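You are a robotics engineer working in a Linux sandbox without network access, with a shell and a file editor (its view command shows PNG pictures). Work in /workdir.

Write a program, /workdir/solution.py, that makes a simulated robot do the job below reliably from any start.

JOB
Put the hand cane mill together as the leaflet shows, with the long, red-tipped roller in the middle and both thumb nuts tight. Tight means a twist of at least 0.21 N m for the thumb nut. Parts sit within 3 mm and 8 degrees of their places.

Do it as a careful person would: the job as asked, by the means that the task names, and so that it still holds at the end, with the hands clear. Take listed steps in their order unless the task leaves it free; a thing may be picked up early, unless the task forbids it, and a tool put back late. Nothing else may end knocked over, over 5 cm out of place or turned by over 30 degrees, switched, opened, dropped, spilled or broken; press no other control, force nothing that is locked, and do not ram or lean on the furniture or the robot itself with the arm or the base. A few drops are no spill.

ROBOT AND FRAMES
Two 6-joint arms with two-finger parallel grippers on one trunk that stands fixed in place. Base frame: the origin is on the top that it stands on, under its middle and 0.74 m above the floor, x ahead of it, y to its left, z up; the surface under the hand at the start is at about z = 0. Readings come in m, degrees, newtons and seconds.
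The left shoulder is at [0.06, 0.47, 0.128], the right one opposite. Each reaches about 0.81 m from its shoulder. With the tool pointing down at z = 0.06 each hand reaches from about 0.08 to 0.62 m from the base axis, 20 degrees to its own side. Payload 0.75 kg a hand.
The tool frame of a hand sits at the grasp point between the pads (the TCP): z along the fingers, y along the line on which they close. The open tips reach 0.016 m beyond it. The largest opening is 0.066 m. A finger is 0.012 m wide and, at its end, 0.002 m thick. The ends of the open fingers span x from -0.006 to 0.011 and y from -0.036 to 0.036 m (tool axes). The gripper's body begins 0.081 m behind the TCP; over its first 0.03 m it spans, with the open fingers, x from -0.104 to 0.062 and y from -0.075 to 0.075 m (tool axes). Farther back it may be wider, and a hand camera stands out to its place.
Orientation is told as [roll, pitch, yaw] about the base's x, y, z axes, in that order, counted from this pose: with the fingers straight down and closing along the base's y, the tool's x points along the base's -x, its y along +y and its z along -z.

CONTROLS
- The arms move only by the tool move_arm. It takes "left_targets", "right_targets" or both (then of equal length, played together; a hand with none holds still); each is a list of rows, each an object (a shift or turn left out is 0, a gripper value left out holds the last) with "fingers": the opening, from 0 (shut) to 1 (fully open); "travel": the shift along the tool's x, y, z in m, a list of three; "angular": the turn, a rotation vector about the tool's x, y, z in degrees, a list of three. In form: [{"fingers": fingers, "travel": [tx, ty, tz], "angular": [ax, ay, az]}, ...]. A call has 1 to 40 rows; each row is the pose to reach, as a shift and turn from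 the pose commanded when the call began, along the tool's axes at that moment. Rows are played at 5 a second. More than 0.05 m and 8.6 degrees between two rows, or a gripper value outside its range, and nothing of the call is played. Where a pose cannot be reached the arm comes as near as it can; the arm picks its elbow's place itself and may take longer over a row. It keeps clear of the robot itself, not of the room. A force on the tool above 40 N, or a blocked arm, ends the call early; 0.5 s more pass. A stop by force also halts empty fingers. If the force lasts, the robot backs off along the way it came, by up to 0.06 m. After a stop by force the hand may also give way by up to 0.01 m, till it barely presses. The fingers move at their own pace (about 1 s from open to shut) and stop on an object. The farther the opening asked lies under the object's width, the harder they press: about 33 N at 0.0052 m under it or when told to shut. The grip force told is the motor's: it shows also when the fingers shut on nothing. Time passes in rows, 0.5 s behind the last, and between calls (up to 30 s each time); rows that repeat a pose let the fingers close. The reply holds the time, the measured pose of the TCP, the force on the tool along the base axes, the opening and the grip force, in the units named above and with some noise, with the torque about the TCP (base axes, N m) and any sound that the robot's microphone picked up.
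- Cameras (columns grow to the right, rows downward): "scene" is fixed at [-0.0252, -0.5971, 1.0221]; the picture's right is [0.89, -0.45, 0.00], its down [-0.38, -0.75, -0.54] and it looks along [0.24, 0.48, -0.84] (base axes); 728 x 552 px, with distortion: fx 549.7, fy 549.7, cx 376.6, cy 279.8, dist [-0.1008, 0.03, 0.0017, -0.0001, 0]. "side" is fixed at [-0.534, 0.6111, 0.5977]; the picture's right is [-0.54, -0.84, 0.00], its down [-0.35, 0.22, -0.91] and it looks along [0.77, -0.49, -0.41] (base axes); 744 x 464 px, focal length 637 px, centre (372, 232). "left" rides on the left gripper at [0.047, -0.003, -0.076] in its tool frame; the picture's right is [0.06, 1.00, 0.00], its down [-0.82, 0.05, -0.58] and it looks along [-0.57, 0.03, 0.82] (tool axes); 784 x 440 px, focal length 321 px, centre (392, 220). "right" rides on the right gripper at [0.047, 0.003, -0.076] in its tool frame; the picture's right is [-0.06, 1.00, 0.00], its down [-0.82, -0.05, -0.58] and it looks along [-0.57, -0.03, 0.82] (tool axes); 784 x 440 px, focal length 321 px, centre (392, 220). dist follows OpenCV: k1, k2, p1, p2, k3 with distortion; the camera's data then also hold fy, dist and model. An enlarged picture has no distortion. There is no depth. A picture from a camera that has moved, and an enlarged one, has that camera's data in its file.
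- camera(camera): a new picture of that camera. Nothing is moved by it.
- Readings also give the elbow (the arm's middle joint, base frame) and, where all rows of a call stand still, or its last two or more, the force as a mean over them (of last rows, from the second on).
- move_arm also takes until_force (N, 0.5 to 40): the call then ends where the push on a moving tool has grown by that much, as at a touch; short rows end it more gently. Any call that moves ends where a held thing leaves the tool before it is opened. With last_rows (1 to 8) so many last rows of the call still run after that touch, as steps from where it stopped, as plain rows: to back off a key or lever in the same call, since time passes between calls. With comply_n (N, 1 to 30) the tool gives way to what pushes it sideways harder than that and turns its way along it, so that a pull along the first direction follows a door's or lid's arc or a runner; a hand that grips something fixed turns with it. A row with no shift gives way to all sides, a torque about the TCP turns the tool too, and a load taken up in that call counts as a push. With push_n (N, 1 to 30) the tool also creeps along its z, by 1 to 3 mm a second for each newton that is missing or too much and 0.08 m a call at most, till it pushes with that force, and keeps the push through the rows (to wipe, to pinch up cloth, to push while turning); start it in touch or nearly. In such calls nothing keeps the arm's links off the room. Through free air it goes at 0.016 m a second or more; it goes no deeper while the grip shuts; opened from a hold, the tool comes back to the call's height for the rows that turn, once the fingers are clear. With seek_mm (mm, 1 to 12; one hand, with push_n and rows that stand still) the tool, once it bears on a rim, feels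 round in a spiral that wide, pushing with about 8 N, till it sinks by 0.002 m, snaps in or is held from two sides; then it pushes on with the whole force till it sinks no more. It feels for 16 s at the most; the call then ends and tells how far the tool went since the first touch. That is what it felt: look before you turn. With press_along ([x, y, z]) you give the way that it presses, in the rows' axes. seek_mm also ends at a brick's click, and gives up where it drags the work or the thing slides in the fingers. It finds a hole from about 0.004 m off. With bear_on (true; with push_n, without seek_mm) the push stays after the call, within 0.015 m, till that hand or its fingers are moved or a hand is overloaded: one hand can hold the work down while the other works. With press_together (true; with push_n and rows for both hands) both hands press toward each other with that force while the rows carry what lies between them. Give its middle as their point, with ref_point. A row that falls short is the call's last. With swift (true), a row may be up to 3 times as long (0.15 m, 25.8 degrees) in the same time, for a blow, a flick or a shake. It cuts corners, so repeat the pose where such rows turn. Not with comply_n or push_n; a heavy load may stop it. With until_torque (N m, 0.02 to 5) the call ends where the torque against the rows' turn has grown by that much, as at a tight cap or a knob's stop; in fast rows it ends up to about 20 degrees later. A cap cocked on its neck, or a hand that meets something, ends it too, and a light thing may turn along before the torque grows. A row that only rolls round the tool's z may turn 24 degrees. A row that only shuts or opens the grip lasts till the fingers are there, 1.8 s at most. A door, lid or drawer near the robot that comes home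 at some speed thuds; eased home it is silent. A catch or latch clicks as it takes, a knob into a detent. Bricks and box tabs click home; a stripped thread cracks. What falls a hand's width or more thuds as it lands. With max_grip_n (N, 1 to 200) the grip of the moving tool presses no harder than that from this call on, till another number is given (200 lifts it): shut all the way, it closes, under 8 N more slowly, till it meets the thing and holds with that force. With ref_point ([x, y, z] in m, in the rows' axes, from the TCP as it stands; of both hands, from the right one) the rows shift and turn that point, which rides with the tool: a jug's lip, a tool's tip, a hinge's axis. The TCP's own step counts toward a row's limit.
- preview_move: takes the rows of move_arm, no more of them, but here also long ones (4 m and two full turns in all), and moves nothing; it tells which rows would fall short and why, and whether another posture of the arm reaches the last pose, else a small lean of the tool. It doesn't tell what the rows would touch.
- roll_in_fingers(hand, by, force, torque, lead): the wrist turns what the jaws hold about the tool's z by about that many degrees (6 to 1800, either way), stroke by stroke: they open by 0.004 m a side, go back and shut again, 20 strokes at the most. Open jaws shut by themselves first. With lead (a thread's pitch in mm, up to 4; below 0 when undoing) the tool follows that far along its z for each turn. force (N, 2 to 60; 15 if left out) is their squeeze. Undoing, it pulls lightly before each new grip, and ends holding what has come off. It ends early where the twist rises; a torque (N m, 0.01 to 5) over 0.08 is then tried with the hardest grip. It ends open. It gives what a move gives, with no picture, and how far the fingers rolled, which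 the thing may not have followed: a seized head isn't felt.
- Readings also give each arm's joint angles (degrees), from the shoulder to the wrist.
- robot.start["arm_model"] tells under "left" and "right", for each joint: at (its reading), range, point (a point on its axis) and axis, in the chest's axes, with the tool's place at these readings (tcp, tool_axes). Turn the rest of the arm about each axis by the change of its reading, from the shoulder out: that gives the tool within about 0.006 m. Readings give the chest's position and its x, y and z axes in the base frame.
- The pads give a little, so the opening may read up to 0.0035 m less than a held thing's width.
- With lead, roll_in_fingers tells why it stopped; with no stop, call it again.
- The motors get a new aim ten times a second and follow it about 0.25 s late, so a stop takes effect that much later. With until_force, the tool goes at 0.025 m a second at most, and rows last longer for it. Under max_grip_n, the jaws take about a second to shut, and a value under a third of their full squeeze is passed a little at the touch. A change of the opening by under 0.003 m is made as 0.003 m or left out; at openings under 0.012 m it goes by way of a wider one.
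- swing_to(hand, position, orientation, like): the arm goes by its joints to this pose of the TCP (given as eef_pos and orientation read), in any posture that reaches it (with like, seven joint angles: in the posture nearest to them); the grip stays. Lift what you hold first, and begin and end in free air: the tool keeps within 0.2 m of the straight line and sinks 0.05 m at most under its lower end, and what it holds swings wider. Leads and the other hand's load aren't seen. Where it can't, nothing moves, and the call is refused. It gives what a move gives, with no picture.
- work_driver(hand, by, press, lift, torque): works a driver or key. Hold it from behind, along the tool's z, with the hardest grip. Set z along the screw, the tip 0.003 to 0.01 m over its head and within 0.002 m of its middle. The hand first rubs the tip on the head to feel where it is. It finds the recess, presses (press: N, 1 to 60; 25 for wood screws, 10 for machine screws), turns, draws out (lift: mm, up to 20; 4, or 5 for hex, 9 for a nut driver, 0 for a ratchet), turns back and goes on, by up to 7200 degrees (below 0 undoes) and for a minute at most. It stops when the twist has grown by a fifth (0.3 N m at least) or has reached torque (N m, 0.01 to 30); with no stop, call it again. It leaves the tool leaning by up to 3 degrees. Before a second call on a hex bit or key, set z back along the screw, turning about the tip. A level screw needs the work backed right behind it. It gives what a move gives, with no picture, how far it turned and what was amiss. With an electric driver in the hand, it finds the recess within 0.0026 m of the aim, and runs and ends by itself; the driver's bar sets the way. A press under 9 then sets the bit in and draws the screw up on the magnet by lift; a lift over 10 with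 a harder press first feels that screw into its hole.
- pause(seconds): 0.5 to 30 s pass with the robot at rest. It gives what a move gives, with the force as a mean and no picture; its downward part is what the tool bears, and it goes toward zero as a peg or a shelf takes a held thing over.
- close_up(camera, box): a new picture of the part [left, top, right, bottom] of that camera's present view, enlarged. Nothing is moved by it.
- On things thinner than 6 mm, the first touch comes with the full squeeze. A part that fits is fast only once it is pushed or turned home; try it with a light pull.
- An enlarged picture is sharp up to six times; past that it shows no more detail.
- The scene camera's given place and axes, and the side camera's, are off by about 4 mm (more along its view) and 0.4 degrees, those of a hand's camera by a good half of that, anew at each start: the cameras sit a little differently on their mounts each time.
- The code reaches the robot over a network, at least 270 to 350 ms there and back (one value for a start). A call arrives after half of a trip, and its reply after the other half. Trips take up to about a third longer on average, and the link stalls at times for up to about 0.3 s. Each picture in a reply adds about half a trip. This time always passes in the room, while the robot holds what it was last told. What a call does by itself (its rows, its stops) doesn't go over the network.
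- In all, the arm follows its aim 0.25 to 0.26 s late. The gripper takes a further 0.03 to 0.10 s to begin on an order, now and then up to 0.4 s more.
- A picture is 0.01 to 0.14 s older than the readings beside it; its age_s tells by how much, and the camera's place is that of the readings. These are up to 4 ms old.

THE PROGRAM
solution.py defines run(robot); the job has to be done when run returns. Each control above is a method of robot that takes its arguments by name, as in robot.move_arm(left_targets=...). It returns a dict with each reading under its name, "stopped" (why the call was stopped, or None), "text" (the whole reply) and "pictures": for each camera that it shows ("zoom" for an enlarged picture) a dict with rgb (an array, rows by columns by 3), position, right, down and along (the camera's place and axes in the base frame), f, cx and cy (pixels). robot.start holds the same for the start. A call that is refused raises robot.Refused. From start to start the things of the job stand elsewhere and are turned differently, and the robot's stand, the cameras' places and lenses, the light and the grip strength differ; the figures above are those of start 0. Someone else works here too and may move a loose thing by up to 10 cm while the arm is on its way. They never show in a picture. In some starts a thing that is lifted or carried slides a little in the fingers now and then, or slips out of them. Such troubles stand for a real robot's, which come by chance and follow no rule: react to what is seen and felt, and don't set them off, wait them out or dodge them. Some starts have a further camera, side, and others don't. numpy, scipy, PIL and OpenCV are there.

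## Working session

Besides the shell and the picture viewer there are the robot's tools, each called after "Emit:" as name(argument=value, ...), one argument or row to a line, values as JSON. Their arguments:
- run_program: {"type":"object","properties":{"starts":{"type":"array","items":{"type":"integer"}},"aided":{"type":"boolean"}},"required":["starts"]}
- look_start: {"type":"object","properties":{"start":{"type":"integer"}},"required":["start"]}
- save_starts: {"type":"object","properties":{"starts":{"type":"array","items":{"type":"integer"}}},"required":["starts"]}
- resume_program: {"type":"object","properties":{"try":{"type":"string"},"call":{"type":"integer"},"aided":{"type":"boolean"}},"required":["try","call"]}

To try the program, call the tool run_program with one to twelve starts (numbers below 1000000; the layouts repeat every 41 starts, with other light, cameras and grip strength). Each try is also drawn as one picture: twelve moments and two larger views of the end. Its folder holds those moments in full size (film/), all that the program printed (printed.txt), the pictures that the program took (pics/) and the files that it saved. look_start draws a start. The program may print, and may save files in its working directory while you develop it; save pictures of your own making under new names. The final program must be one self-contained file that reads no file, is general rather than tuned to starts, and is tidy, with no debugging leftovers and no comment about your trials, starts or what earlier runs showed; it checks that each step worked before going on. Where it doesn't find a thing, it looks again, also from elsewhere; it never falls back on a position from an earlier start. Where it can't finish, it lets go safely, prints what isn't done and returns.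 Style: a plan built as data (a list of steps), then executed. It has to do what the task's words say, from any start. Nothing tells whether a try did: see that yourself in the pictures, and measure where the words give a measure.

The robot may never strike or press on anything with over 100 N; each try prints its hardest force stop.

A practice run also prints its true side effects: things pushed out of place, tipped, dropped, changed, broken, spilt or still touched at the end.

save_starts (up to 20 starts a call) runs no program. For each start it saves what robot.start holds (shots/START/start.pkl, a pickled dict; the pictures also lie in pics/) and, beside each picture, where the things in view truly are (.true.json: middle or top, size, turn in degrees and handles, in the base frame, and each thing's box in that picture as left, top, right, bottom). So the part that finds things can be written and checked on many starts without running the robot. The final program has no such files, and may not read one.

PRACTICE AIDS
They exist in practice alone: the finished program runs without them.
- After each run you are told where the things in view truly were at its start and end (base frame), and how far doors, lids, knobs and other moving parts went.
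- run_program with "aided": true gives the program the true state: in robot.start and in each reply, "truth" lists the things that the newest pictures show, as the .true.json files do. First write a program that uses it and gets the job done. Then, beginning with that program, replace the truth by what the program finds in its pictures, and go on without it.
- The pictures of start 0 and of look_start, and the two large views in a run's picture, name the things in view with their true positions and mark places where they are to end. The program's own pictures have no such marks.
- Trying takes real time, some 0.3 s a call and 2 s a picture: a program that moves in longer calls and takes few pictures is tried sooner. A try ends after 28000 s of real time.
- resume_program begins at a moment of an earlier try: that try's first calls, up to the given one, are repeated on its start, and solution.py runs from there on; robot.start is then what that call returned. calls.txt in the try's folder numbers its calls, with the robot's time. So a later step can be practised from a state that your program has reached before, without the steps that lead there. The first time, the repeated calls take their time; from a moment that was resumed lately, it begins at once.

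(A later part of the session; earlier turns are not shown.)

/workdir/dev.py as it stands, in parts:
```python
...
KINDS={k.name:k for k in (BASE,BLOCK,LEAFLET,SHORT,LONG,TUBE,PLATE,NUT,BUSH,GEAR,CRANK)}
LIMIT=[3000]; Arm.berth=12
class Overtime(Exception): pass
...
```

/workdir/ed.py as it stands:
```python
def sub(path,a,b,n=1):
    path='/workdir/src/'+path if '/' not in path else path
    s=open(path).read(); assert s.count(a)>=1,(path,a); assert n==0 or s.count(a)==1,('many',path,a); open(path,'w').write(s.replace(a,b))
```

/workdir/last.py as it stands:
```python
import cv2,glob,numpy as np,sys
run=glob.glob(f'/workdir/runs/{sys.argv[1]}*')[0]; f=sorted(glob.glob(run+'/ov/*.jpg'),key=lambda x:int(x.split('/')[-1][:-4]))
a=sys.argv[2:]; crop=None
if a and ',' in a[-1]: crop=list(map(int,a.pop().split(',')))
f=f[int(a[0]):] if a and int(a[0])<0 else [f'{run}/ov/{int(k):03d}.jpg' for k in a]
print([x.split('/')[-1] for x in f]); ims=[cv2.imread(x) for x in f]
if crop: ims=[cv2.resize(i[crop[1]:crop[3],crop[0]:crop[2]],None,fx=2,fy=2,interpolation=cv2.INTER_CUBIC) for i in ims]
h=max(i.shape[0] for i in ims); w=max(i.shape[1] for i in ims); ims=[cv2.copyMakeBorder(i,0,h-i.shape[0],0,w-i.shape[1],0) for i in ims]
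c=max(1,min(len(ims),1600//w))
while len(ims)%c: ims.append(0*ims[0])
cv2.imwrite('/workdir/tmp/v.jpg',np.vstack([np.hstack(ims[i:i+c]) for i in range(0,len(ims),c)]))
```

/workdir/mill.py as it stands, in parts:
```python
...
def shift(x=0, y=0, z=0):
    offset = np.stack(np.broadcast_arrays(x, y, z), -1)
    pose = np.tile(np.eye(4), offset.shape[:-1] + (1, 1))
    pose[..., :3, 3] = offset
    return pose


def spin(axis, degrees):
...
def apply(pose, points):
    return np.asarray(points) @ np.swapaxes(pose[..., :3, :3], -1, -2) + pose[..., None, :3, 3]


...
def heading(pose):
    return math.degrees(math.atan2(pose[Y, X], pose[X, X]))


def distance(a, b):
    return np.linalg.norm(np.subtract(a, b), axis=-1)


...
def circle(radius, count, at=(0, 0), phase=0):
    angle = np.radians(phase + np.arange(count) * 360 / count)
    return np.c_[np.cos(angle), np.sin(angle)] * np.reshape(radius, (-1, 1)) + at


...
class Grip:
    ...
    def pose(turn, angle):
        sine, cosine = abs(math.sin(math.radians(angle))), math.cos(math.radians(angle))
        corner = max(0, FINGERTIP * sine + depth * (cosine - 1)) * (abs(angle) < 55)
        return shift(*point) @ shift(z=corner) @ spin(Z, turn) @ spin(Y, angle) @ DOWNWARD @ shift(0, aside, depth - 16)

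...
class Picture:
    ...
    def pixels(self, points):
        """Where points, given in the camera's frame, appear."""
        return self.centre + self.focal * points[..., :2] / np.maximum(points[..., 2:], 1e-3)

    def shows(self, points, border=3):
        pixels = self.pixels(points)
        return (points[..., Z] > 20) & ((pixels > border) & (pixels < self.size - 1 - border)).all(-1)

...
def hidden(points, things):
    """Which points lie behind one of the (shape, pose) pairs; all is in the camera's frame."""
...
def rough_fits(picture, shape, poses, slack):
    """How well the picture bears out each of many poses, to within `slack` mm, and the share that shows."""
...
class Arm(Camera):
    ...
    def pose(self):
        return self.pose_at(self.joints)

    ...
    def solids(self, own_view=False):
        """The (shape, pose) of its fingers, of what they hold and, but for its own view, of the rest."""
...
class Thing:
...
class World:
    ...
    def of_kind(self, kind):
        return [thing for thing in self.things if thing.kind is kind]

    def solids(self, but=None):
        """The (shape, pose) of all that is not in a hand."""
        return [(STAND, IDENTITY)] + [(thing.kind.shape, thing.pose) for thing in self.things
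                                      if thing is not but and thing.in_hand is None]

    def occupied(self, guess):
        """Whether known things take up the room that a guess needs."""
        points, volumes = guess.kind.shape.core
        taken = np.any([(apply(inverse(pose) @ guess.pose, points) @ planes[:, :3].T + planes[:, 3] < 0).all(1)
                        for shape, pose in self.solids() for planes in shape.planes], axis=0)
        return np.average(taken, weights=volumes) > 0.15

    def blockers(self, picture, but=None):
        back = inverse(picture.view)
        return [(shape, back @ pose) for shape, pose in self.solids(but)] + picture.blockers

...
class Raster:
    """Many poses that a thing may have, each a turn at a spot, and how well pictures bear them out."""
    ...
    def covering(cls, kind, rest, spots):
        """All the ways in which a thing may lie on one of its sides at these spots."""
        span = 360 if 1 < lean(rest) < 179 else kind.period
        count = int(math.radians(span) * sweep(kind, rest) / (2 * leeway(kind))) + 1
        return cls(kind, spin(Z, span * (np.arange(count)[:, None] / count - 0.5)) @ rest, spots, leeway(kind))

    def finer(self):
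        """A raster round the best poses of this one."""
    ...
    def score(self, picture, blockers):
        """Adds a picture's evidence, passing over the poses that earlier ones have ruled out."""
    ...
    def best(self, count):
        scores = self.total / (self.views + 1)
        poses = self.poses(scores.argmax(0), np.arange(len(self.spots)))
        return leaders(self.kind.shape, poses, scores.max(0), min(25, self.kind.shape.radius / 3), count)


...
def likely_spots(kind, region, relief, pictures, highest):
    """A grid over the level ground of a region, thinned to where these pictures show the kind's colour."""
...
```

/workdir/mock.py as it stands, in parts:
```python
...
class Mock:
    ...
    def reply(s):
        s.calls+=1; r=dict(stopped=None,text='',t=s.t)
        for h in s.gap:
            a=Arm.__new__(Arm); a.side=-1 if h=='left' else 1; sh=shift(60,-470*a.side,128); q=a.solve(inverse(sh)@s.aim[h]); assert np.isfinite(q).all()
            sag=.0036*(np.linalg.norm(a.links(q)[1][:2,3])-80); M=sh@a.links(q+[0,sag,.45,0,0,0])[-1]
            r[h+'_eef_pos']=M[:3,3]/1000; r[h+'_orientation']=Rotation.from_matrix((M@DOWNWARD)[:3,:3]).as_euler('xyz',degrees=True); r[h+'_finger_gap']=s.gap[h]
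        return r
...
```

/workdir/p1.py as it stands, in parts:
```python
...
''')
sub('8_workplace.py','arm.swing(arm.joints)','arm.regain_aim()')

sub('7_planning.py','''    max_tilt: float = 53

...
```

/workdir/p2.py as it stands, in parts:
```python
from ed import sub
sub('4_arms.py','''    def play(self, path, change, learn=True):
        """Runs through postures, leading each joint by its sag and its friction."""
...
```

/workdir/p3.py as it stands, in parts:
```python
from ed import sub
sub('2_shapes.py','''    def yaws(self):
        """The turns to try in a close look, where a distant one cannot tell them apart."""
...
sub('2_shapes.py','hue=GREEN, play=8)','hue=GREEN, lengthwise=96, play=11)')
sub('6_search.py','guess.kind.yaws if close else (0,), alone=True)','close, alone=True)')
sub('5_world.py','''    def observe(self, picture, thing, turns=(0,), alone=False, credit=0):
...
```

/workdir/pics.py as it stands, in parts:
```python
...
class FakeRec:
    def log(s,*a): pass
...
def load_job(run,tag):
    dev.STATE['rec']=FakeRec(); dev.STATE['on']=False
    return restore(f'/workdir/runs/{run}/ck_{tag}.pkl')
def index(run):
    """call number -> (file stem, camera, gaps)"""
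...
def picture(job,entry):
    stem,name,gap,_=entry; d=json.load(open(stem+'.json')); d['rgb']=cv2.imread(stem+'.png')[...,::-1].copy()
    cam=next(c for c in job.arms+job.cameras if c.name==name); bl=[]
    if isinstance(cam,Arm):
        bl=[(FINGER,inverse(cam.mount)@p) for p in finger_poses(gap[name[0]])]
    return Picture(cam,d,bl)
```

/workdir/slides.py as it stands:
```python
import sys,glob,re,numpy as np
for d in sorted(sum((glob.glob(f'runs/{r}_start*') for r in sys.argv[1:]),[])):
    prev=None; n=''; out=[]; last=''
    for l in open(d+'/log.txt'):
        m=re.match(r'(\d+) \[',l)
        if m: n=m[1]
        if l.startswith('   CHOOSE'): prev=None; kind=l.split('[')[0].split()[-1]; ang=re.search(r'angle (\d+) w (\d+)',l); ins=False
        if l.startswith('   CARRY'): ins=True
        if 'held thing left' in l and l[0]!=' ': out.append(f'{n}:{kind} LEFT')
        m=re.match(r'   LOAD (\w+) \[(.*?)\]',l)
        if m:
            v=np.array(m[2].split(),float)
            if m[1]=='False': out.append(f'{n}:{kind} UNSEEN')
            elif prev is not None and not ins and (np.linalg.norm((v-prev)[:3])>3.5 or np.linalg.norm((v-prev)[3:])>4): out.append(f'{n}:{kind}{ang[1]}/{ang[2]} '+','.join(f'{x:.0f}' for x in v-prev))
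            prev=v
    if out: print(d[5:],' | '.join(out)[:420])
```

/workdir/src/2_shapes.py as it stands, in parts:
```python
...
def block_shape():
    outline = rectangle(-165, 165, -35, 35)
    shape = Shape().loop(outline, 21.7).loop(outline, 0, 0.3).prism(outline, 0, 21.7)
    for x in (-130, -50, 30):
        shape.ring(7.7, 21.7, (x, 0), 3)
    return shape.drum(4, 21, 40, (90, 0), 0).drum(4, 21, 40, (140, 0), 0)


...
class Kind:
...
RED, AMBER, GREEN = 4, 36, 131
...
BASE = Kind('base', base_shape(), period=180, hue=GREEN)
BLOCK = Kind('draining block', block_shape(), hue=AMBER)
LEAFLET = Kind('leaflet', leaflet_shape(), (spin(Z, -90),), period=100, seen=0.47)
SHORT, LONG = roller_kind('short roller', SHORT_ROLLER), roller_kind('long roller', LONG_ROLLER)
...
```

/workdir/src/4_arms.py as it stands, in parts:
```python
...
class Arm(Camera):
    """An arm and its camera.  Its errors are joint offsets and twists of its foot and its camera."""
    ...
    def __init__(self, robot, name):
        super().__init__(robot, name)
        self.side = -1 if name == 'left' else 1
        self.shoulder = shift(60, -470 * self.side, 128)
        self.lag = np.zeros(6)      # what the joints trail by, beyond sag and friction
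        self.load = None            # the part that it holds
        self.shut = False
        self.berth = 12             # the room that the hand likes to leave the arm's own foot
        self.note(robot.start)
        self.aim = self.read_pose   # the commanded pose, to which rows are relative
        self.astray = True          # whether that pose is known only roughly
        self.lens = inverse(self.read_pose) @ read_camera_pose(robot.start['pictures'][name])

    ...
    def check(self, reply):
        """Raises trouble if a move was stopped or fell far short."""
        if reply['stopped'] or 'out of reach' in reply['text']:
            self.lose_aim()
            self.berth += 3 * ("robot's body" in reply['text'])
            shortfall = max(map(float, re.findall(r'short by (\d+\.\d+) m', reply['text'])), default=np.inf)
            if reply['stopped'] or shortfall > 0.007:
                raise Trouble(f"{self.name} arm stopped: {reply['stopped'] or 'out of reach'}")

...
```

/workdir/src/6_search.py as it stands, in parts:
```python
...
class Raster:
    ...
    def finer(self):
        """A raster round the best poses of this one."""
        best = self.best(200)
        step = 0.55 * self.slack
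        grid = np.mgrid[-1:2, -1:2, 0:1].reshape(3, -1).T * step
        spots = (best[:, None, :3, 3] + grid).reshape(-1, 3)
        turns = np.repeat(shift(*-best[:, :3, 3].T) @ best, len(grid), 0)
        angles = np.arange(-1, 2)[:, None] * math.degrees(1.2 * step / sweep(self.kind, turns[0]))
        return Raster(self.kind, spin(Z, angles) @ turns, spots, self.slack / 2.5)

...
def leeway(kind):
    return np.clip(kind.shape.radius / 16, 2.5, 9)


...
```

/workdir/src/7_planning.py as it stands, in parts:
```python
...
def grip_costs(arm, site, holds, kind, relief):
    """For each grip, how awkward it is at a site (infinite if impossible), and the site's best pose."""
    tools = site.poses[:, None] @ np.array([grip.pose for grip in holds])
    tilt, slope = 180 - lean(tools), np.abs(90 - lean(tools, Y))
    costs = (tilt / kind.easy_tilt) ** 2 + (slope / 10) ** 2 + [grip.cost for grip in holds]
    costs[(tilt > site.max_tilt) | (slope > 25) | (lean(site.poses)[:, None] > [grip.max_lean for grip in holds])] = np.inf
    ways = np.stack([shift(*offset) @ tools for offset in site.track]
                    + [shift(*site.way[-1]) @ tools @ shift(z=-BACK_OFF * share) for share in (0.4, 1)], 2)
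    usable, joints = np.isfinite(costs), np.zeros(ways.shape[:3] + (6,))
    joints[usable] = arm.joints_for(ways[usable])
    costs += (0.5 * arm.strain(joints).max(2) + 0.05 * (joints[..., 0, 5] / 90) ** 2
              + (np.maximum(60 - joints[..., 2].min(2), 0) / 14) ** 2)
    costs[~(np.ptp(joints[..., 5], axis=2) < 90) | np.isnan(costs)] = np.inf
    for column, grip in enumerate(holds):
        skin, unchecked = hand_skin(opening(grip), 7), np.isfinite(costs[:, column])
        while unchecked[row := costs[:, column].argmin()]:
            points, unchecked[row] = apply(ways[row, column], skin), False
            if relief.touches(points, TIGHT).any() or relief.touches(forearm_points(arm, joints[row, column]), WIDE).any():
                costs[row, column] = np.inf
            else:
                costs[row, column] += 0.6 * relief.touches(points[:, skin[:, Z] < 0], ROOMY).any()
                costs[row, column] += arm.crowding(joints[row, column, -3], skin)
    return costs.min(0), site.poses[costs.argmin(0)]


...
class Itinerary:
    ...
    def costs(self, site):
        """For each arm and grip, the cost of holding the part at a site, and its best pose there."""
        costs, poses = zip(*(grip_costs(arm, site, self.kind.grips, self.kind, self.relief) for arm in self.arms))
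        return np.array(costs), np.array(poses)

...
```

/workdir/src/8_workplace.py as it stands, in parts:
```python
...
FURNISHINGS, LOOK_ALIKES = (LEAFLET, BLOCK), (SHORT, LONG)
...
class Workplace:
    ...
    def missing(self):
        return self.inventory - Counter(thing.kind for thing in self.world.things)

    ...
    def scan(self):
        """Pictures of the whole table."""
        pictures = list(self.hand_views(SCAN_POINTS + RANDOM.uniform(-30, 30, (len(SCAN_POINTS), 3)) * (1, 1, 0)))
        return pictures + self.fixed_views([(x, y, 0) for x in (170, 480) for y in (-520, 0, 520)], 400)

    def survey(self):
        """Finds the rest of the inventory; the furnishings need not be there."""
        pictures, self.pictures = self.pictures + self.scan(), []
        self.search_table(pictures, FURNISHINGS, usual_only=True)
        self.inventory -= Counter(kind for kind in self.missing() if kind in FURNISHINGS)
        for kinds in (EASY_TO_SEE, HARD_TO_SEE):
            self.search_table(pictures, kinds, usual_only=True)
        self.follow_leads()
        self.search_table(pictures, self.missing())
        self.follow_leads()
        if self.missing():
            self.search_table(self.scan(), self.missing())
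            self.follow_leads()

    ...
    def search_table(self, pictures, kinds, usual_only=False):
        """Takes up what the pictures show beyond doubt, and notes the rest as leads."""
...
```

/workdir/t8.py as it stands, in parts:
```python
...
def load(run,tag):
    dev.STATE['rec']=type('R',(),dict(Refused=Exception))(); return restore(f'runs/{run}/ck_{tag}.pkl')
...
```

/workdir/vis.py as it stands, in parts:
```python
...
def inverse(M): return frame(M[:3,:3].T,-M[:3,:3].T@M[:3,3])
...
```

```bash
cd /workdir && cat > t_hue.py <<'EOF'
from pics import *
run=sys.argv[1]; job=load_job(run,1); ix=index(run)
c=np.array(list(map(float,sys.argv[2].split(','))))
ims=[]
for call,e in ix.items():
    if call>int(sys.argv[3]): break
    p=picture(job,e); pt=apply(inverse(p.view),c[None])
    if not p.shows(pt,10)[0]: continue
    u,v=p.pixels(pt)[0].astype(int); patch=np.median(p.rgb[v-3:v+4,u-3:u+4].reshape(-1,3),0).astype(np.float32)
    h,s,val=cv2.cvtColor(patch[None,None],cv2.COLOR_RGB2HSV)[0,0]
    print(call,e[1],e[3],patch,round(h),round(s,2),'median',np.median(p.rgb.reshape(-1,3),0))
    im=p.rgb[...,::-1].copy(); cv2.circle(im,(u,v),8,(255,0,255),1); ims.append(cv2.resize(im,(392,220)))
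ims=ims[:16]; ims+=[ims[0]*0]*(-len(ims)%4)
cv2.imwrite('tmp/v.jpg',np.vstack([np.hstack(ims[i:i+4]) for i in range(0,len(ims),4)]))
EOF
python3 t_hue.py 045_start42 411,278,22 96
```

```text
12 scene camera [76. 69. 58.] 37 0.24 median [179. 161. 134.]
13 side camera [145. 148. 133.] 72 0.1 median [174. 178. 170.]
14 scene close_up [77. 70. 59.] 37 0.23 median [154. 144. 108.]
15 scene close_up [75. 68. 58.] 35 0.23 median [160. 146. 111.]
16 scene close_up [77. 70. 58.] 38 0.25 median [151. 143. 107.]
19 side close_up [156. 160. 146.] 77 0.09 median [174. 179. 170.]
20 scene camera [75. 68. 57.] 37 0.24 median [179. 162. 134.]
21 side camera [148. 148. 132.] 60 0.11 median [174. 179. 170.]
23 side close_up [152. 155. 142.] 74 0.08 median [174. 178. 170.]
31 left camera [159. 134.  85.] 40 0.47 median [186. 182. 160.]
34 left camera [225. 192. 123.] 41 0.45 median [163. 125.  88.]
36 left camera [62. 61. 55.] 51 0.11 median [159. 167. 149.]
48 right camera [219. 177. 111.] 37 0.49 median [160. 151. 130.]
50 right camera [206. 165. 101.] 37 0.51 median [164. 151. 130.]
54 right camera [197. 158.  98.] 36 0.5 median [164. 153. 138.]
57 right camera [40. 35. 30.] 30 0.25 median [169. 128.  93.]
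59 right camera [217. 175. 109.] 37 0.5 median [158. 136. 114.]
68 left camera [233. 199. 128.] 41 0.45 median [193. 184. 161.]
70 left camera [40. 38. 32.] 45 0.2 median [193. 117.  74.]
84 scene camera [77. 70. 58.] 38 0.25 median [179. 162. 134.]
85 side camera [149. 146. 133.] 49 0.11 median [174. 179. 170.]
87 scene close_up [78. 70. 59.] 35 0.24 median [133. 107.  80.]
89 scene close_up [76. 68. 57.] 35 0.25 median [178. 166. 139.]
90 scene close_up [77. 70. 59.] 37 0.23 median [183. 166. 140.]
91 side close_up [156. 162. 145.] 81 0.1 median [169. 144. 119.]
92 side close_up [149. 152. 139.] 74 0.09 median [163. 155. 137.]
93 side close_up [150. 153. 139.] 73 0.09 median [177. 177. 164.]
94 side close_up [160. 163. 147.] 71 0.1 median [180. 188. 183.]
95 side close_up [159. 155. 139.] 48 0.13 median [175. 181. 173.]
96 side close_up [150. 153. 139.] 73 0.09 median [189. 195. 189.]
```

View /workdir/tmp/v.jpg

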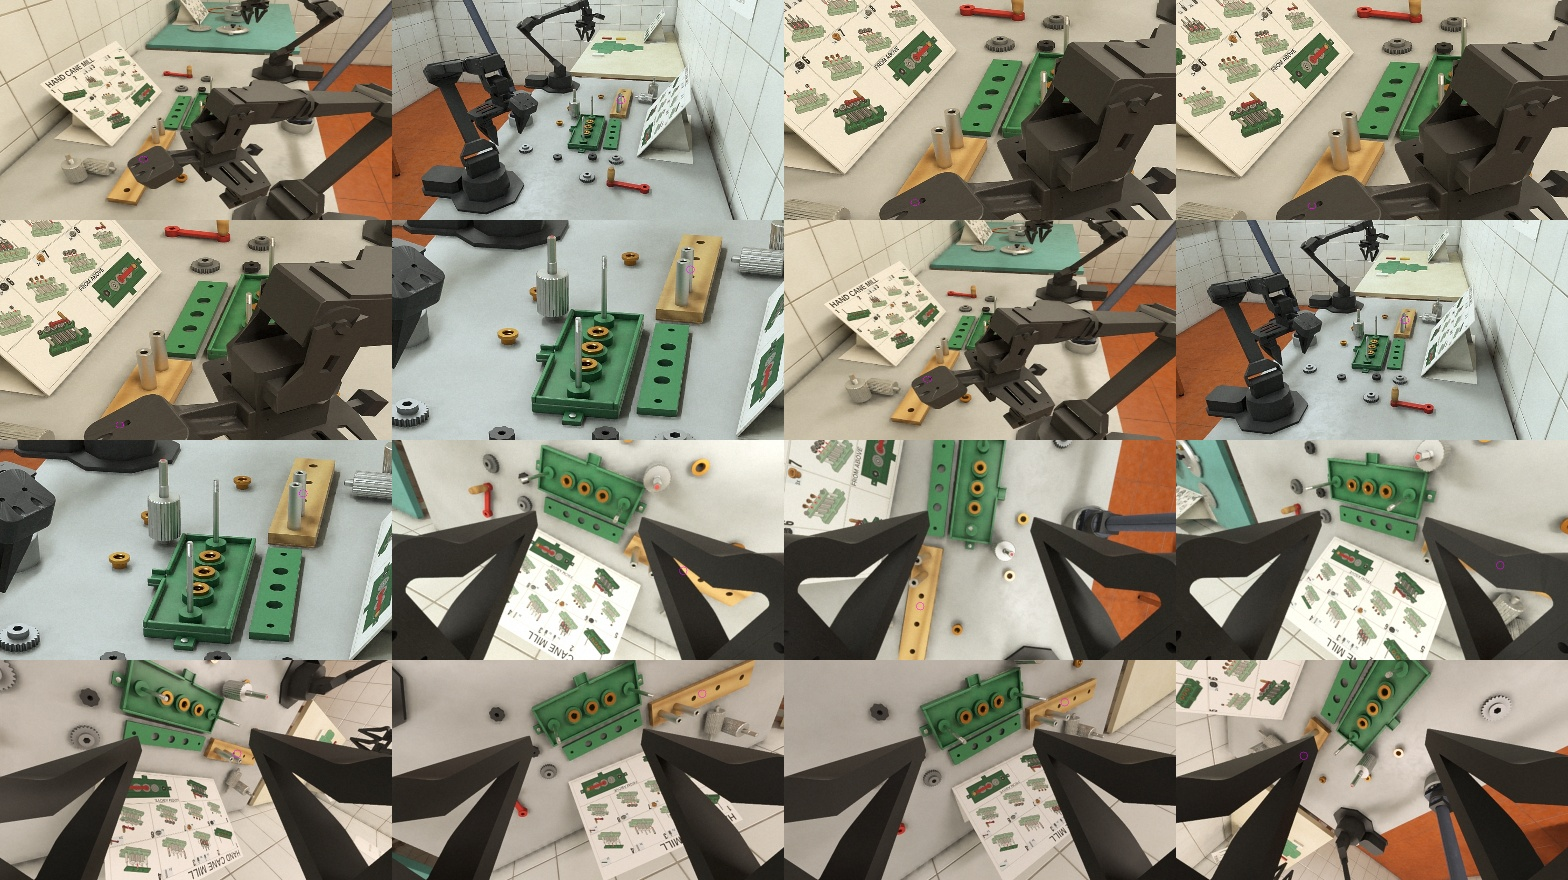

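```bash
cd /workdir && cat >> pics.py <<'EOF'
def parked_picture(job,entry):
    p=picture(job,entry)
    for a in job.arms: a.joints=PARKED.copy(); a.gap=66
    if not isinstance(p.camera,Arm):
        back=inverse(p.view); p.blockers=[(s,back@q) for a in job.arms for s,q in a.solids()]
    return p
def survey_pictures(run,job):
    """the pictures of the first search of the table"""
    ix=index(run); L=open(f'/workdir/runs/{run}/log.txt').read().split('\n'); n=0; s1=e=None
    for l in L:
        if l[:1].isdigit(): n=int(l.split()[0])
        if l.startswith('   STEP 1'): s1=n
        if s1 and 'CANDS' in l: e=n; break
    cal=[c for c in ix if c<=s1 and ix[c][1] in('left','right')][-12:]
    return {c:parked_picture(job,ix[c]) for c in cal+[c for c in ix if s1<c<=e and (ix[c][1] in('left','right') or ix[c][3]=='close_up')]}
EOF
cat > t_blk.py <<'EOF'
from pics import *
run='045_start42'; job=load_job(run,1); job.world.things=[job.base]
P=survey_pictures(run,job); pictures=list(P.values())
relief=job.relief(); spots=likely_spots(BLOCK,TABLE,relief,pictures,0); print(len(spots), distance(spots[:,:2],(411,278)).min())
true=shift(413,278)@spin(Z,-92)
for c,p in P.items():
    back=inverse(p.view); pt=apply(back,[[411,278,20]])
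    s,sh=rough_fits(p,BLOCK.shape,(back@true)[None],9); s2,_=rough_fits(p,BLOCK.shape,(back@true)[None],3.6)
    print(c,p.camera.name,p.shows(pt,12)[0],hidden(pt,job.world.blockers(p))[0],s.round(2),s2.round(2),sh.round(2))
r=Raster.covering(BLOCK,IDENTITY,spots)
for p in pictures: r.score(p,job.world.blockers(p))
sc=r.total/(r.views+1); near=distance(spots[:,:2],(411,278))<15
print('near',sc[:,near].max(), r.views[:,near].max(),'all',sc.max())
b=r.best(200); print([(i,p[:2,3].round(),round(heading(p))) for i,p in enumerate(b) if distance(p[:2,3],(411,278))<40])
f=r.finer()
for p in pictures: f.score(p,job.world.blockers(p))
b=f.best(40); print([(i,p[:2,3].round(),round(heading(p))) for i,p in enumerate(b)][:12]); print(np.sort((f.total/(f.views+1)).max(0))[::-1][:10])
print([job.world.occupied(Thing(BLOCK,p)) for p in b[:12]])
EOF
python3 t_blk.py
```

```text
1898 7.106335201775948
28 left False False [0.] [0.] [0.]
31 left True True [0.05] [0.05] [0.14]
34 left True False [0.25] [0.42] [0.72]
36 left True True [-0.] [-0.] [0.01]
39 left False False [0.] [0.] [0.]
41 left False False [0.] [0.] [0.]
48 right True False [0.2] [0.23] [0.69]
50 right True False [0.55] [0.54] [1.]
52 right False False [0.] [0.] [0.]
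54 right True False [0.5] [0.49] [1.]
57 right True True [0.14] [0.12] [0.21]
59 right True False [0.33] [0.37] [1.]
64 left False False [0.] [0.] [0.]
66 left False False [0.] [0.] [0.]
68 left True False [0.3] [0.46] [0.77]
70 left True True [0.2] [0.23] [0.42]
75 right False False [0.] [0.] [0.]
77 right False False [0.] [0.] [0.]
79 right False False [0.] [0.] [0.]
81 right False False [0.] [0.] [0.]
86 scene False True [0.] [0.] [0.]
87 scene True True [0.04] [0.01] [0.24]
88 scene False True [0.] [0.] [0.]
89 scene True True [0.02] [0.01] [0.09]
90 scene True True [0.14] [0.07] [0.4]
91 side True False [0.26] [0.29] [1.]
92 side True False [0.26] [0.33] [1.]
93 side True False [0.29] [0.37] [1.]
94 side True False [0.28] [0.32] [1.]
95 side True False [0.26] [0.36] [1.]
96 side True False [0.29] [0.37] [1.]
near 0.24779384 6.00056 all 0.33069226
[(199, array([419., 287.]), -95)]
[(0, array([414., 282.]), -93), (1, array([ 568., -744.]), 1), (2, array([464., 620.]), 168), (3, array([ 572., -771.]), 176), (4, array([ 586., -752.]), -5), (5, array([ 540., -739.]), 176), (6, array([441., 606.]), -21), (7, array([500., 602.]), -21), (8, array([482., 606.]), -21), (9, array([ 464., -775.]), 178), (10, array([414., 670.]), -9), (11, array([514., 616.]), -23)]
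[0.34 0.22 0.22 0.22 0.22 0.21 0.21 0.21 0.21 0.21]
[np.False_, np.False_, np.False_, np.False_, np.False_, np.False_, np.False_, np.False_, np.False_, np.False_, np.False_, np.False_]
```

```bash
cd /workdir && cat > t_blk2.py <<'EOF'
from pics import *
def truth(s,name):
    for f in glob.glob(f'/workdir/shots/{s%41}/pics/*.true.json'):
        d=json.load(open(f))
        for t in (d if isinstance(d,list) else d.get('things',d)):
            if t['name']==name: return np.array(t['centre'][:2])*1000
for run in sys.argv[1:]:
    run=run.split('/')[-1]; job=load_job(run,1); lf=job.world.of_kind(LEAFLET); job.world.things=[job.base]
    pictures=list(survey_pictures(run,job).values()); relief=job.relief(); out=[run]
    for kind,c in ((BLOCK,truth(int(run[9:]),'draining block')),(LEAFLET,lf[0].pose[:2,3])):
        if c is None: continue
        spots=likely_spots(kind,TABLE,relief,pictures,0); t=time.process_time()
        r=Raster.covering(kind,kind.rests[0],spots)
        for p in pictures: r.score(p,job.world.blockers(p))
        b=r.best(1000); out.append(f"{kind.name} spots {len(spots)} rank {[i for i,p in enumerate(b) if distance(p[:2,3],c)<18][:2]} of {len(b)} cpu {time.process_time()-t:.1f}")
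    print(*out,flush=True)
EOF
(python3 t_blk2.py runs/041_* runs/044_start1* runs/044_start3 > tmp/a.txt 2>&1 & python3 t_blk2.py runs/044_start2* runs/045_* > tmp/b.txt 2>&1; wait); cat tmp/a.txt tmp/b.txt; grep -h -m1 -A0 "CANDS.*lle" runs/04[145]_*/log.txt | cut -c10-200
```

```text
041_start10 draining block spots 1326 rank [1, 50] of 895 cpu 2.6 leaflet spots 6402 rank [0, 1] of 1000 cpu 3.8
041_start12 draining block spots 1255 rank [0, 1] of 832 cpu 1.9 leaflet spots 6410 rank [0, 1] of 1000 cpu 4.0
041_start13 draining block spots 1161 rank [0, 39] of 788 cpu 2.2 leaflet spots 6411 rank [0, 1] of 1000 cpu 3.8
041_start14 draining block spots 1547 rank [3, 29] of 1000 cpu 2.5 leaflet spots 6408 rank [0, 1] of 1000 cpu 3.2
041_start18 draining block spots 1939 rank [5, 108] of 1000 cpu 2.6 leaflet spots 6412 rank [0, 1] of 1000 cpu 3.4
041_start2 draining block spots 878 rank [2, 43] of 584 cpu 1.6 leaflet spots 6409 rank [0, 1] of 1000 cpu 3.1
041_start24 draining block spots 1794 rank [0, 3] of 1000 cpu 2.6 leaflet spots 6408 rank [0, 1] of 1000 cpu 3.6
041_start4 draining block spots 2587 rank [0, 2] of 1000 cpu 2.9 leaflet spots 6406 rank [0, 1] of 1000 cpu 3.4
041_start6 draining block spots 1893 rank [1, 22] of 1000 cpu 2.7 leaflet spots 6408 rank [0, 1] of 1000 cpu 3.7
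041_start8 draining block spots 1334 rank [0, 14] of 924 cpu 2.0 leaflet spots 6408 rank [0, 1] of 1000 cpu 3.9
044_start11 draining block spots 1174 rank [41, 42] of 797 cpu 2.0 leaflet spots 6411 rank [0, 1] of 1000 cpu 3.3
044_start16 draining block spots 1191 rank [0, 2] of 829 cpu 1.6 leaflet spots 6410 rank [0, 1] of 1000 cpu 3.6
044_start17 draining block spots 1106 rank [12, 18] of 772 cpu 1.6 leaflet spots 6409 rank [0, 2] of 1000 cpu 3.7
044_start19 draining block spots 2016 rank [0, 6] of 1000 cpu 2.6 leaflet spots 6406 rank [0, 1] of 1000 cpu 3.6
044_start3 draining block spots 2265 rank [0, 1] of 1000 cpu 2.7 leaflet spots 6412 rank [0, 1] of 1000 cpu 3.4
044_start20 draining block spots 1084 rank [0, 12] of 745 cpu 2.3 leaflet spots 6410 rank [0, 1] of 1000 cpu 4.1
044_start22 draining block spots 805 rank [55, 121] of 536 cpu 1.8 leaflet spots 6408 rank [0, 1] of 1000 cpu 3.8
044_start23 draining block spots 1770 rank [11, 15] of 1000 cpu 2.5 leaflet spots 6411 rank [0, 1] of 1000 cpu 3.7
044_start25 draining block spots 733 rank [2, 74] of 523 cpu 1.6 leaflet spots 6408 rank [0, 2] of 1000 cpu 4.1
044_start26 draining block spots 1982 rank [0, 1] of 1000 cpu 2.7 leaflet spots 6410 rank [0, 1] of 1000 cpu 3.5
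045_start27 draining block spots 1320 rank [0, 108] of 873 cpu 2.3 leaflet spots 6406 rank [0, 1] of 1000 cpu 4.1
045_start28 draining block spots 1188 rank [0, 1] of 766 cpu 2.1 leaflet spots 6408 rank [0, 1] of 1000 cpu 3.6
045_start29 draining block spots 1669 rank [0, 3] of 1000 cpu 2.2 leaflet spots 6408 rank [0, 1] of 1000 cpu 3.6
045_start41 draining block spots 1290 rank [5, 27] of 873 cpu 2.0 leaflet spots 6409 rank [0, 1] of 1000 cpu 4.1
045_start42 draining block spots 1898 rank [199, 226] of 1000 cpu 3.0 leaflet spots 6406 rank [0, 1] of 1000 cpu 3.9
045_start46 draining block spots 1206 rank [3, 18] of 826 cpu 1.7 leaflet spots 6392 rank [0, 1] of 1000 cpu 2.8
045_start48 draining block spots 1361 rank [0, 9] of 913 cpu 1.8 leaflet spots 6411 rank [0, 1] of 1000 cpu 3.4
045_start50 draining block spots 1536 rank [0, 1] of 1000 cpu 2.0 leaflet spots 6408 rank [0, 2] of 1000 cpu 3.5
045_start56 draining block spots 2426 rank [0, 1] of 1000 cpu 2.8 leaflet spots 6410 rank [0, 1] of 1000 cpu 3.4
045_start62 draining block spots 827 rank [0, 2] of 583 cpu 1.7 leaflet spots 6399 rank [0, 1] of 1000 cpu 3.6
dbl0(424,169)=0.69 dbl0(424,166)=0.67 lle0(642,-252)=0.52 lle0(642,-255)=0.51 lle0(642,-250)=0.51 lle0(644,-251)=0.51 dbl0(423,88)=0.43 dbl0(419,107)=0.30 lle0(636,-352)=0.33 cpu 18

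dbl0(375,315)=0.71 dbl0(375,335)=0.57 dbl0(376,416)=0.55 dbl0(375,235)=0.53 lle0(602,91)=0.53 lle0(603,85)=0.53 lle0(605,84)=0.53 dbl0(376,396)=0.47 lle0(602,81)=0.52 cpu 17

dbl0(327,266)=0.57 lle0(546,-19)=0.56 lle0(544,-25)=0.46 dbl0(327,294)=0.40 lle0(541,85)=0.36 dbl0(459,709)=0.29 lle0(541,188)=0.31 lle0(532,188)=0.28 dbl0(410,274)=0.23 cpu 17

dbl0(442,363)=0.77 lle1(655,121)=0.62 dbl0(446,283)=0.50 lle0(656,117)=0.55 lle0(657,116)=0.55 lle0(654,118)=0.55 lle0(654,12)=0.36 dbl0(540,741)=0.27 dbl0(559,737)=0.26 cpu 17

dbl0(423,162)=0.64 dbl0(421,163)=0.63 dbl0(421,245)=0.46 lle1(644,-28)=0.50 lle0(644,-25)=0.49 lle0(647,-26)=0.49 lle0(645,-18)=0.46 lle0(642,-117)=0.37 dbl0(437,584)=0.30 cpu 17

dbl0(393,524)=0.72 lle1(628,129)=0.61 dbl0(392,543)=0.53 lle0(628,127)=0.57 lle0(629,124)=0.57 dbl0(387,603)=0.46 dbl0(401,444)=0.46 lle0(624,228)=0.40 lle0(631,22)=0.37 cpu 16

dbl0(451,357)=0.77 dbl0(452,376)=0.61 dbl0(449,277)=0.59 dbl0(454,457)=0.57 lle0(628,122)=0.55 lle0(627,117)=0.50 lle0(626,116)=0.48 lle0(622,12)=0.36 lle0(136,832)=0.28 cpu 17

dbl0(412,134)=0.72 dbl0(413,132)=0.72 dbl0(406,234)=0.58 lle0(645,-132)=0.62 lle0(646,-131)=0.61 lle0(644,-133)=0.61 dbl0(411,154)=0.54 dbl0(407,214)=0.52 lle0(649,-233)=0.42 cpu 17

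dbl0(426,313)=0.75 dbl0(426,315)=0.75 dbl0(425,395)=0.53 lle1(649,11)=0.54 lle1(649,18)=0.53 lle0(647,13)=0.50 lle0(647,8)=0.49 lle0(646,12)=0.49 dbl0(426,278)=0.42 cpu 18

dbl0(445,290)=0.65 dbl0(445,310)=0.56 dbl0(447,211)=0.51 lle0(638,-12)=0.56 lle0(638,-11)=0.56 lle0(639,-14)=0.55 dbl0(447,233)=0.45 lle0(631,89)=0.39 lle0(640,-113)=0.36 cpu 17

dbl0(426,362)=0.67 dbl0(425,380)=0.57 lle0(634,77)=0.52 lle0(635,76)=0.52 lle0(637,76)=0.52 lle0(635,79)=0.52 lle0(631,174)=0.33 dbl0(266,764)=0.27 dbl0(262,764)=0.27 cpu 14

dbl0(340,143)=0.68 dbl0(340,143)=0.66 lle0(535,-174)=0.60 lle0(534,-177)=0.60 dbl0(339,162)=0.53 dbl0(339,243)=0.43 dbl0(339,113)=0.42 lle0(528,-275)=0.41 lle0(537,-76)=0.41 cpu 14

dbl0(424,266)=0.69 lle0(593,-64)=0.57 lle0(592,-64)=0.56 dbl0(424,287)=0.50 dbl0(424,347)=0.49 dbl0(360,-771)=0.29 lle0(595,-167)=0.34 lle0(586,35)=0.33 lle0(582,143)=0.30 cpu 13

dbl0(427,267)=0.69 dbl0(426,287)=0.52 lle0(642,-172)=0.57 lle0(643,-173)=0.56 lle0(642,-170)=0.56 lle0(634,-186)=0.51 dbl0(426,211)=0.40 dbl0(513,662)=0.38 dbl0(426,207)=0.37 cpu 13

dbl0(379,268)=0.76 dbl0(379,369)=0.59 dbl0(379,288)=0.58 lle0(577,-58)=0.56 dbl0(379,348)=0.51 lle0(576,-61)=0.56 lle0(577,-60)=0.56 dbl0(378,188)=0.48 lle0(574,-63)=0.53 cpu 13

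dbl0(391,266)=0.71 lle0(582,-96)=0.55 lle0(582,-99)=0.55 dbl0(241,617)=0.46 dbl0(281,620)=0.43 dbl0(283,619)=0.37 lle0(574,-3)=0.40 dbl0(225,625)=0.34 lle0(593,-200)=0.36 cpu 13

dbl0(399,269)=0.73 dbl0(396,370)=0.58 dbl0(401,189)=0.55 dbl0(396,350)=0.55 lle1(640,-36)=0.57 lle1(640,-34)=0.57 lle0(641,-32)=0.57 dbl0(262,-775)=0.42 lle0(640,66)=0.29 cpu 15

dbl0(396,146)=0.70 dbl0(395,146)=0.70 dbl0(391,166)=0.54 dbl0(374,243)=0.53 lle0(637,-121)=0.55 lle0(635,-123)=0.55 lle0(636,-123)=0.55 dbl0(377,225)=0.44 lle0(640,-24)=0.39 cpu 16

dbl0(400,291)=0.81 dbl0(401,292)=0.76 dbl0(392,391)=0.61 dbl0(407,212)=0.56 lle0(603,16)=0.59 dbl0(394,372)=0.53 lle0(603,18)=0.56 lle0(600,16)=0.56 lle0(606,117)=0.41 cpu 14

dbl0(426,261)=0.74 dbl0(425,264)=0.74 dbl0(427,264)=0.74 dbl0(427,364)=0.59 dbl0(425,184)=0.49 lle0(620,-57)=0.53 lle0(622,-56)=0.52 lle0(613,-159)=0.37 lle0(600,-262)=0.37 cpu 14

dbl0(416,380)=0.71 dbl0(413,460)=0.52 lle1(635,103)=0.52 lle1(633,103)=0.52 lle1(634,107)=0.51 lle0(628,93)=0.51 lle0(632,91)=0.50 dbl0(365,773)=0.34 dbl0(338,773)=0.33 cpu 15

dbl0(428,313)=0.73 dbl0(428,315)=0.72 dbl0(428,415)=0.54 lle0(628,45)=0.55 lle0(629,45)=0.55 lle0(630,46)=0.54 dbl0(428,395)=0.49 dbl0(429,495)=0.40 lle0(626,145)=0.39 cpu 15

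dbl0(380,323)=0.77 dbl0(381,423)=0.63 dbl0(381,343)=0.60 lle0(623,67)=0.58 lle0(622,68)=0.58 dbl0(381,403)=0.53 dbl0(380,243)=0.53 lle0(636,169)=0.41 lle0(609,-32)=0.35 cpu 15

dbl0(426,265)=0.76 dbl0(427,265)=0.76 lle0(628,-113)=0.54 lle0(629,-112)=0.54 lle0(630,-112)=0.54 lle0(617,-10)=0.38 dbl0(401,-771)=0.29 dbl0(383,-771)=0.26 lle0(609,98)=0.30 cpu 15

lle0(611,4)=0.48 lle0(609,-13)=0.48 lle0(606,-6)=0.48 lle0(600,-6)=0.48 lle0(603,-18)=0.47 dbl0(408,641)=0.33 dbl0(581,-784)=0.31 dbl0(568,-744)=0.26 dbl0(576,-748)=0.25 cpu 16

dbl0(453,371)=0.74 dbl0(453,390)=0.60 dbl0(454,471)=0.59 dbl0(454,451)=0.54 lle1(612,156)=0.59 dbl0(453,291)=0.52 lle0(614,158)=0.56 lle1(612,147)=0.56 lle0(613,53)=0.33 cpu 15

dbl0(437,375)=0.79 dbl0(437,379)=0.79 dbl0(437,377)=0.79 dbl0(440,458)=0.54 dbl0(433,297)=0.54 lle0(641,-19)=0.52 lle0(641,-4)=0.52 lle0(643,-18)=0.50 lle0(636,-123)=0.35 cpu 14

dbl0(437,505)=0.73 lle0(650,230)=0.67 lle0(648,232)=0.66 lle1(650,233)=0.64 lle1(652,234)=0.64 lle0(651,229)=0.57 dbl0(424,447)=0.42 dbl0(432,477)=0.37 dbl0(622,814)=0.13 cpu 14

dbl0(421,293)=0.76 dbl0(423,293)=0.76 dbl0(421,313)=0.58 dbl0(420,394)=0.57 lle0(635,-65)=0.58 lle0(636,-64)=0.58 lle0(635,-64)=0.57 lle0(627,35)=0.39 lle0(640,-167)=0.37 cpu 16

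dbl0(420,134)=0.66 dbl0(419,132)=0.66 lle0(629,-181)=0.60 lle0(632,-180)=0.58 lle0(627,-181)=0.57 dbl0(407,234)=0.49 dbl0(429,57)=0.45 lle0(632,-282)=0.41 lle0(628,-81)=0.39 cpu 14
```

```bash
cd /workdir && python3 - <<'EOF'
from ed import sub
sub('6_search.py','''np.clip(kind.shape.radius / 16, 2.5, 9)''','''np.clip(kind.shape.radius / 16, 2.5, 6)''')
sub('6_search.py','''best = self.best(200)''','''best = self.best(400)''')
sub('2_shapes.py','''BLOCK = Kind('draining block', block_shape(), hue=AMBER)''','''BLOCK = Kind('draining block', block_shape(), seen=0.5, hue=AMBER)''')
sub('2_shapes.py','''period=100, seen=0.47)''','''period=100)''')
sub('8_workplace.py','''        """Finds the rest of the inventory; the furnishings need not be there."""
        pictures, self.pictures = self.pictures + self.scan(), []
        self.search_table(pictures, FURNISHINGS, usual_only=True)
''','''        """Finds the rest of the inventory; furnishings that two scans do not show are taken to be absent."""
        pictures, self.pictures = self.pictures, []
        for _ in range(2):
            if any(kind in FURNISHINGS for kind in self.missing()) or not pictures:
                pictures += self.scan()
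                self.search_table(pictures, FURNISHINGS, usual_only=True)
''')
sub('4_arms.py','''        self.berth = 12             # the room that the hand likes to leave the arm's own foot
''','''        self.berth = 12             # the room that the hand likes to leave the arm's own foot
        self.bumps = []             # poses in which it was stopped
''')
sub('4_arms.py','''            self.berth += 3 * ("robot's body" in reply['text'])
''','''            self.berth += 3 * ("robot's body" in reply['text'])
            self.bumps += [self.pose] * bool(reply['stopped'])
''')
sub('7_planning.py','''    costs[(tilt > site.max_tilt)''','''    for bump in arm.bumps:
        costs += 4 * ((distance(tools[..., :3, 3], bump[:3, 3]) < 45) & (tools[..., :3, Z] @ bump[:3, Z] > 0.94))
    costs[(tilt > site.max_tilt)''')
s=open('dev.py').read()
s=s.replace("Arm.berth=12","Arm.berth=12; Arm.bumps=[]")
open('dev.py','w').write(s)
EOF
python3 build.py; sed -i 's/b=r.best(1000)/b=r.best(400)/' t_blk2.py
(python3 t_blk2.py runs/044_start11 runs/044_start17 runs/044_start22 runs/041_start18 > tmp/a.txt 2>&1 & python3 t_blk2.py runs/044_start23 runs/045_start42 runs/045_start41 runs/041_start14 > tmp/b.txt 2>&1; wait); cat tmp/a.txt tmp/b.txt;  python3 lg.py 45_56 15 15 '^(   (CHOOSE|>|CARRY|WEAVE|LOAD|SEATED))' 110 | head -90
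```

```text
044_start11 draining block spots 2631 rank [0, 35] of 400 cpu 2.4 leaflet spots 14485 rank [0, 1] of 400 cpu 5.5
044_start17 draining block spots 2432 rank [0, 7] of 400 cpu 2.2 leaflet spots 14485 rank [0, 2] of 400 cpu 6.5
044_start22 draining block spots 1765 rank [0, 108] of 400 cpu 2.1 leaflet spots 14485 rank [0, 1] of 400 cpu 8.0
041_start18 draining block spots 4393 rank [0, 6] of 400 cpu 5.2 leaflet spots 14487 rank [0, 1] of 400 cpu 8.8
044_start23 draining block spots 3978 rank [0, 1] of 400 cpu 3.8 leaflet spots 14487 rank [0, 1] of 400 cpu 7.5
045_start42 draining block spots 4234 rank [0, 157] of 400 cpu 4.0 leaflet spots 14473 rank [0, 3] of 400 cpu 8.0
045_start41 draining block spots 2944 rank [0, 2] of 400 cpu 3.4 leaflet spots 14487 rank [0, 1] of 400 cpu 8.6
041_start14 draining block spots 3518 rank [0, 2] of 400 cpu 4.6 leaflet spots 14476 rank [0, 1] of 400 cpu 7.0
555  CHOOSE bronze bush [130. 157. -0.] 0/-6 left angle 21 w 30 tilt 21
564  LOAD True [-0.43 0.1 -0.13 -0.9 0.46 0.24] gap 29.1
566  LOAD True [-0.49 0.19 0.85 -1.15 0.11 -0.18] gap 29.1
569  LOAD True [-0.5 0.35 1.05 -1.19 -0.2 -0.5 ] gap 29.1
570  CARRY [295. -49.1 153.5] miss [ 0.3 0.1 -3.4]
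571  CARRY [295. -49.2 153.5] miss [-1. -0.9 -1. ]
572  CARRY [294.9 -49.1 153.5] miss [ 0.2 -0.7 1.3]
573  CARRY [294.9 -49.1 153.5] miss [ 0. -0.1 0.2]
574  CARRY [295. -49.2 142.5] miss [-0.1 0.3 -0.8]
575  CARRY [295.1 -49.3 130.7] miss [ 0.1 0.9 -0.8]
576  CARRY [295.1 -49.4 118.9] miss [0. 0.6 1.7]
577  CARRY [295.2 -49.5 109.6] miss [ 0.3 -0.2 2.4]
578  CARRY [295.2 -49.5 105. ] miss [ 0.5 -1. 5.6]
579  LOAD True [ 1.38 4.62 5.66 1.67 -0.39 0.05] gap 29.1
579  > Trying to fit the right bush: the bronze bush will not go home
584  LOAD True [-0.39 0.63 1.25 -1.11 0.13 -0.18] gap 29.1
586  LOAD True [-0.38 -0.01 0.88 -0.8 0.67 0.46] gap 29.1
587  CARRY [294.7 -49.2 153.5] miss [-0.7 0.7 -2.9]
588  CARRY [294.9 -49.2 153.6] miss [ 0.6 -0.5 -0.7]
589  CARRY [294.8 -49.1 153.5] miss [-0.7 0. -0.6]
590  CARRY [294.8 -49.1 153.5] miss [-0.1 0.2 3.1]
591  CARRY [294.8 -49. 153.5] miss [ 0.4 -0.7 1.8]
592  CARRY [294.9 -49.2 142.5] miss [ 0.7 0.5 -0.1]
593  CARRY [295. -49.3 131.4] miss [ 0.1 -0.1 0.6]
594  CARRY [295.1 -49.4 121. ] miss [0.7 0.3 0.4]
595  CARRY [295.2 -49.5 110.4] miss [ 0.3 -0.2 2. ]
596  CARRY [295.2 -49.5 105. ] miss [ 0.8 -1.1 5.6]
597  LOAD True [-0.38 0.77 1.78 0.4 0. 0.12] gap 29.1
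606  SEATED [-0.1 -0.3 0.3] 1/30
```

```bash
cd /workdir && sed -n '/^579 /,/^580 /p' runs/045_start56/log.txt | cut -c1-150; python3 last.py 045_start56 569 579 584 597; python3 slides.py 045 | head -40
```

```text
579 [0.0+1.1] camera t=None left  
   bronze bush: sup 0.60 sur 0.2 len 72 d [-0.14  0.13  0.29  0.11  0.08 -0.29]
   bronze bush: sup 0.18 sur 1.3 len 440 d [ 1.09  0.51  0.3   0.05 -0.82  0.09]
   bronze bush: sup 0.26 sur 0.8 len 188 d [-0.15 -0.28  0.48  1.55  0.96 -1.54]
   bronze bush: sup 0.71 sur 1.5 len 60 d [-0.32 -2.19 -1.38 -2.83 -0.27  0.66]
   bronze bush: sup 0.33 sur 1.0 len 252 d [-0.63 -0.16 -0.99  1.56  0.48 -0.67]
   bronze bush: sup 0.69 sur 1.7 len 58 d [-0.58 -3.72 -0.62 -1.11 -0.12  0.68]
   bronze bush: sup 0.54 sur 1.2 len 71 d [-0.19 -2.77 -0.42 -1.37 -0.14  0.29]
   long roller: sup 0.71 sur 1.7 len 1356 d [-0.21 -0.02 -0.25 -0.18 -0.04  0.05]
   gear: sup 0.59 sur 0.6 len 669 d [-0.06 -0.12 -0.1  -0.   -0.01 -0.  ]
   short roller: sup 0.50 sur 1.1 len 447 d [-0.05  0.05 -0.03 -0.13  0.23  0.05]
   bronze bush: sup 0.61 sur 1.5 len 196 d [-0.16 -0.36 -0.07  0.26  0.05  0.1 ]
   gear: sup 0.55 sur 0.2 len 283 d [-0.    0.07  0.01 -0.01  0.   -0.01]
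   LOAD True [ 1.38  4.62  5.66  1.67 -0.39  0.05] gap 29.1
   > Trying to fit the right bush: the bronze bush will not go home
580 [0.4+3.7] pause t=1528.8   
['569.jpg', '579.jpg', '584.jpg', '597.jpg']
045_start29 198:roller21/14 -1,1,1,-3,-4,1
045_start41 383:plate0/50 -0,0,5,-0,1,-0 | 421:nut7/30 0,0,5,1,2,0 | 561:bush0/30 -2,0,1,-0,-5,0 | 742:gear0/27 -0,0,7,-0,-0,-0
045_start50 212:roller75/48 -3,4,0,-0,0,-1 | 231:roller UNSEEN | 237:roller51/48 0,0,6,1,1,-2 | 738:gear LEFT
045_start56 165:roller0/14 0,-1,24,-0,0,-2 | 169:roller0/14 -0,0,-1,-4,-1,-7 | 171:roller0/14 -0,0,1,-0,0,-5 | 781:crank7/17 2,-0,4,-0,-4,-0
045_start62 191:roller39/48 1,-3,2,-0,-0,2
```

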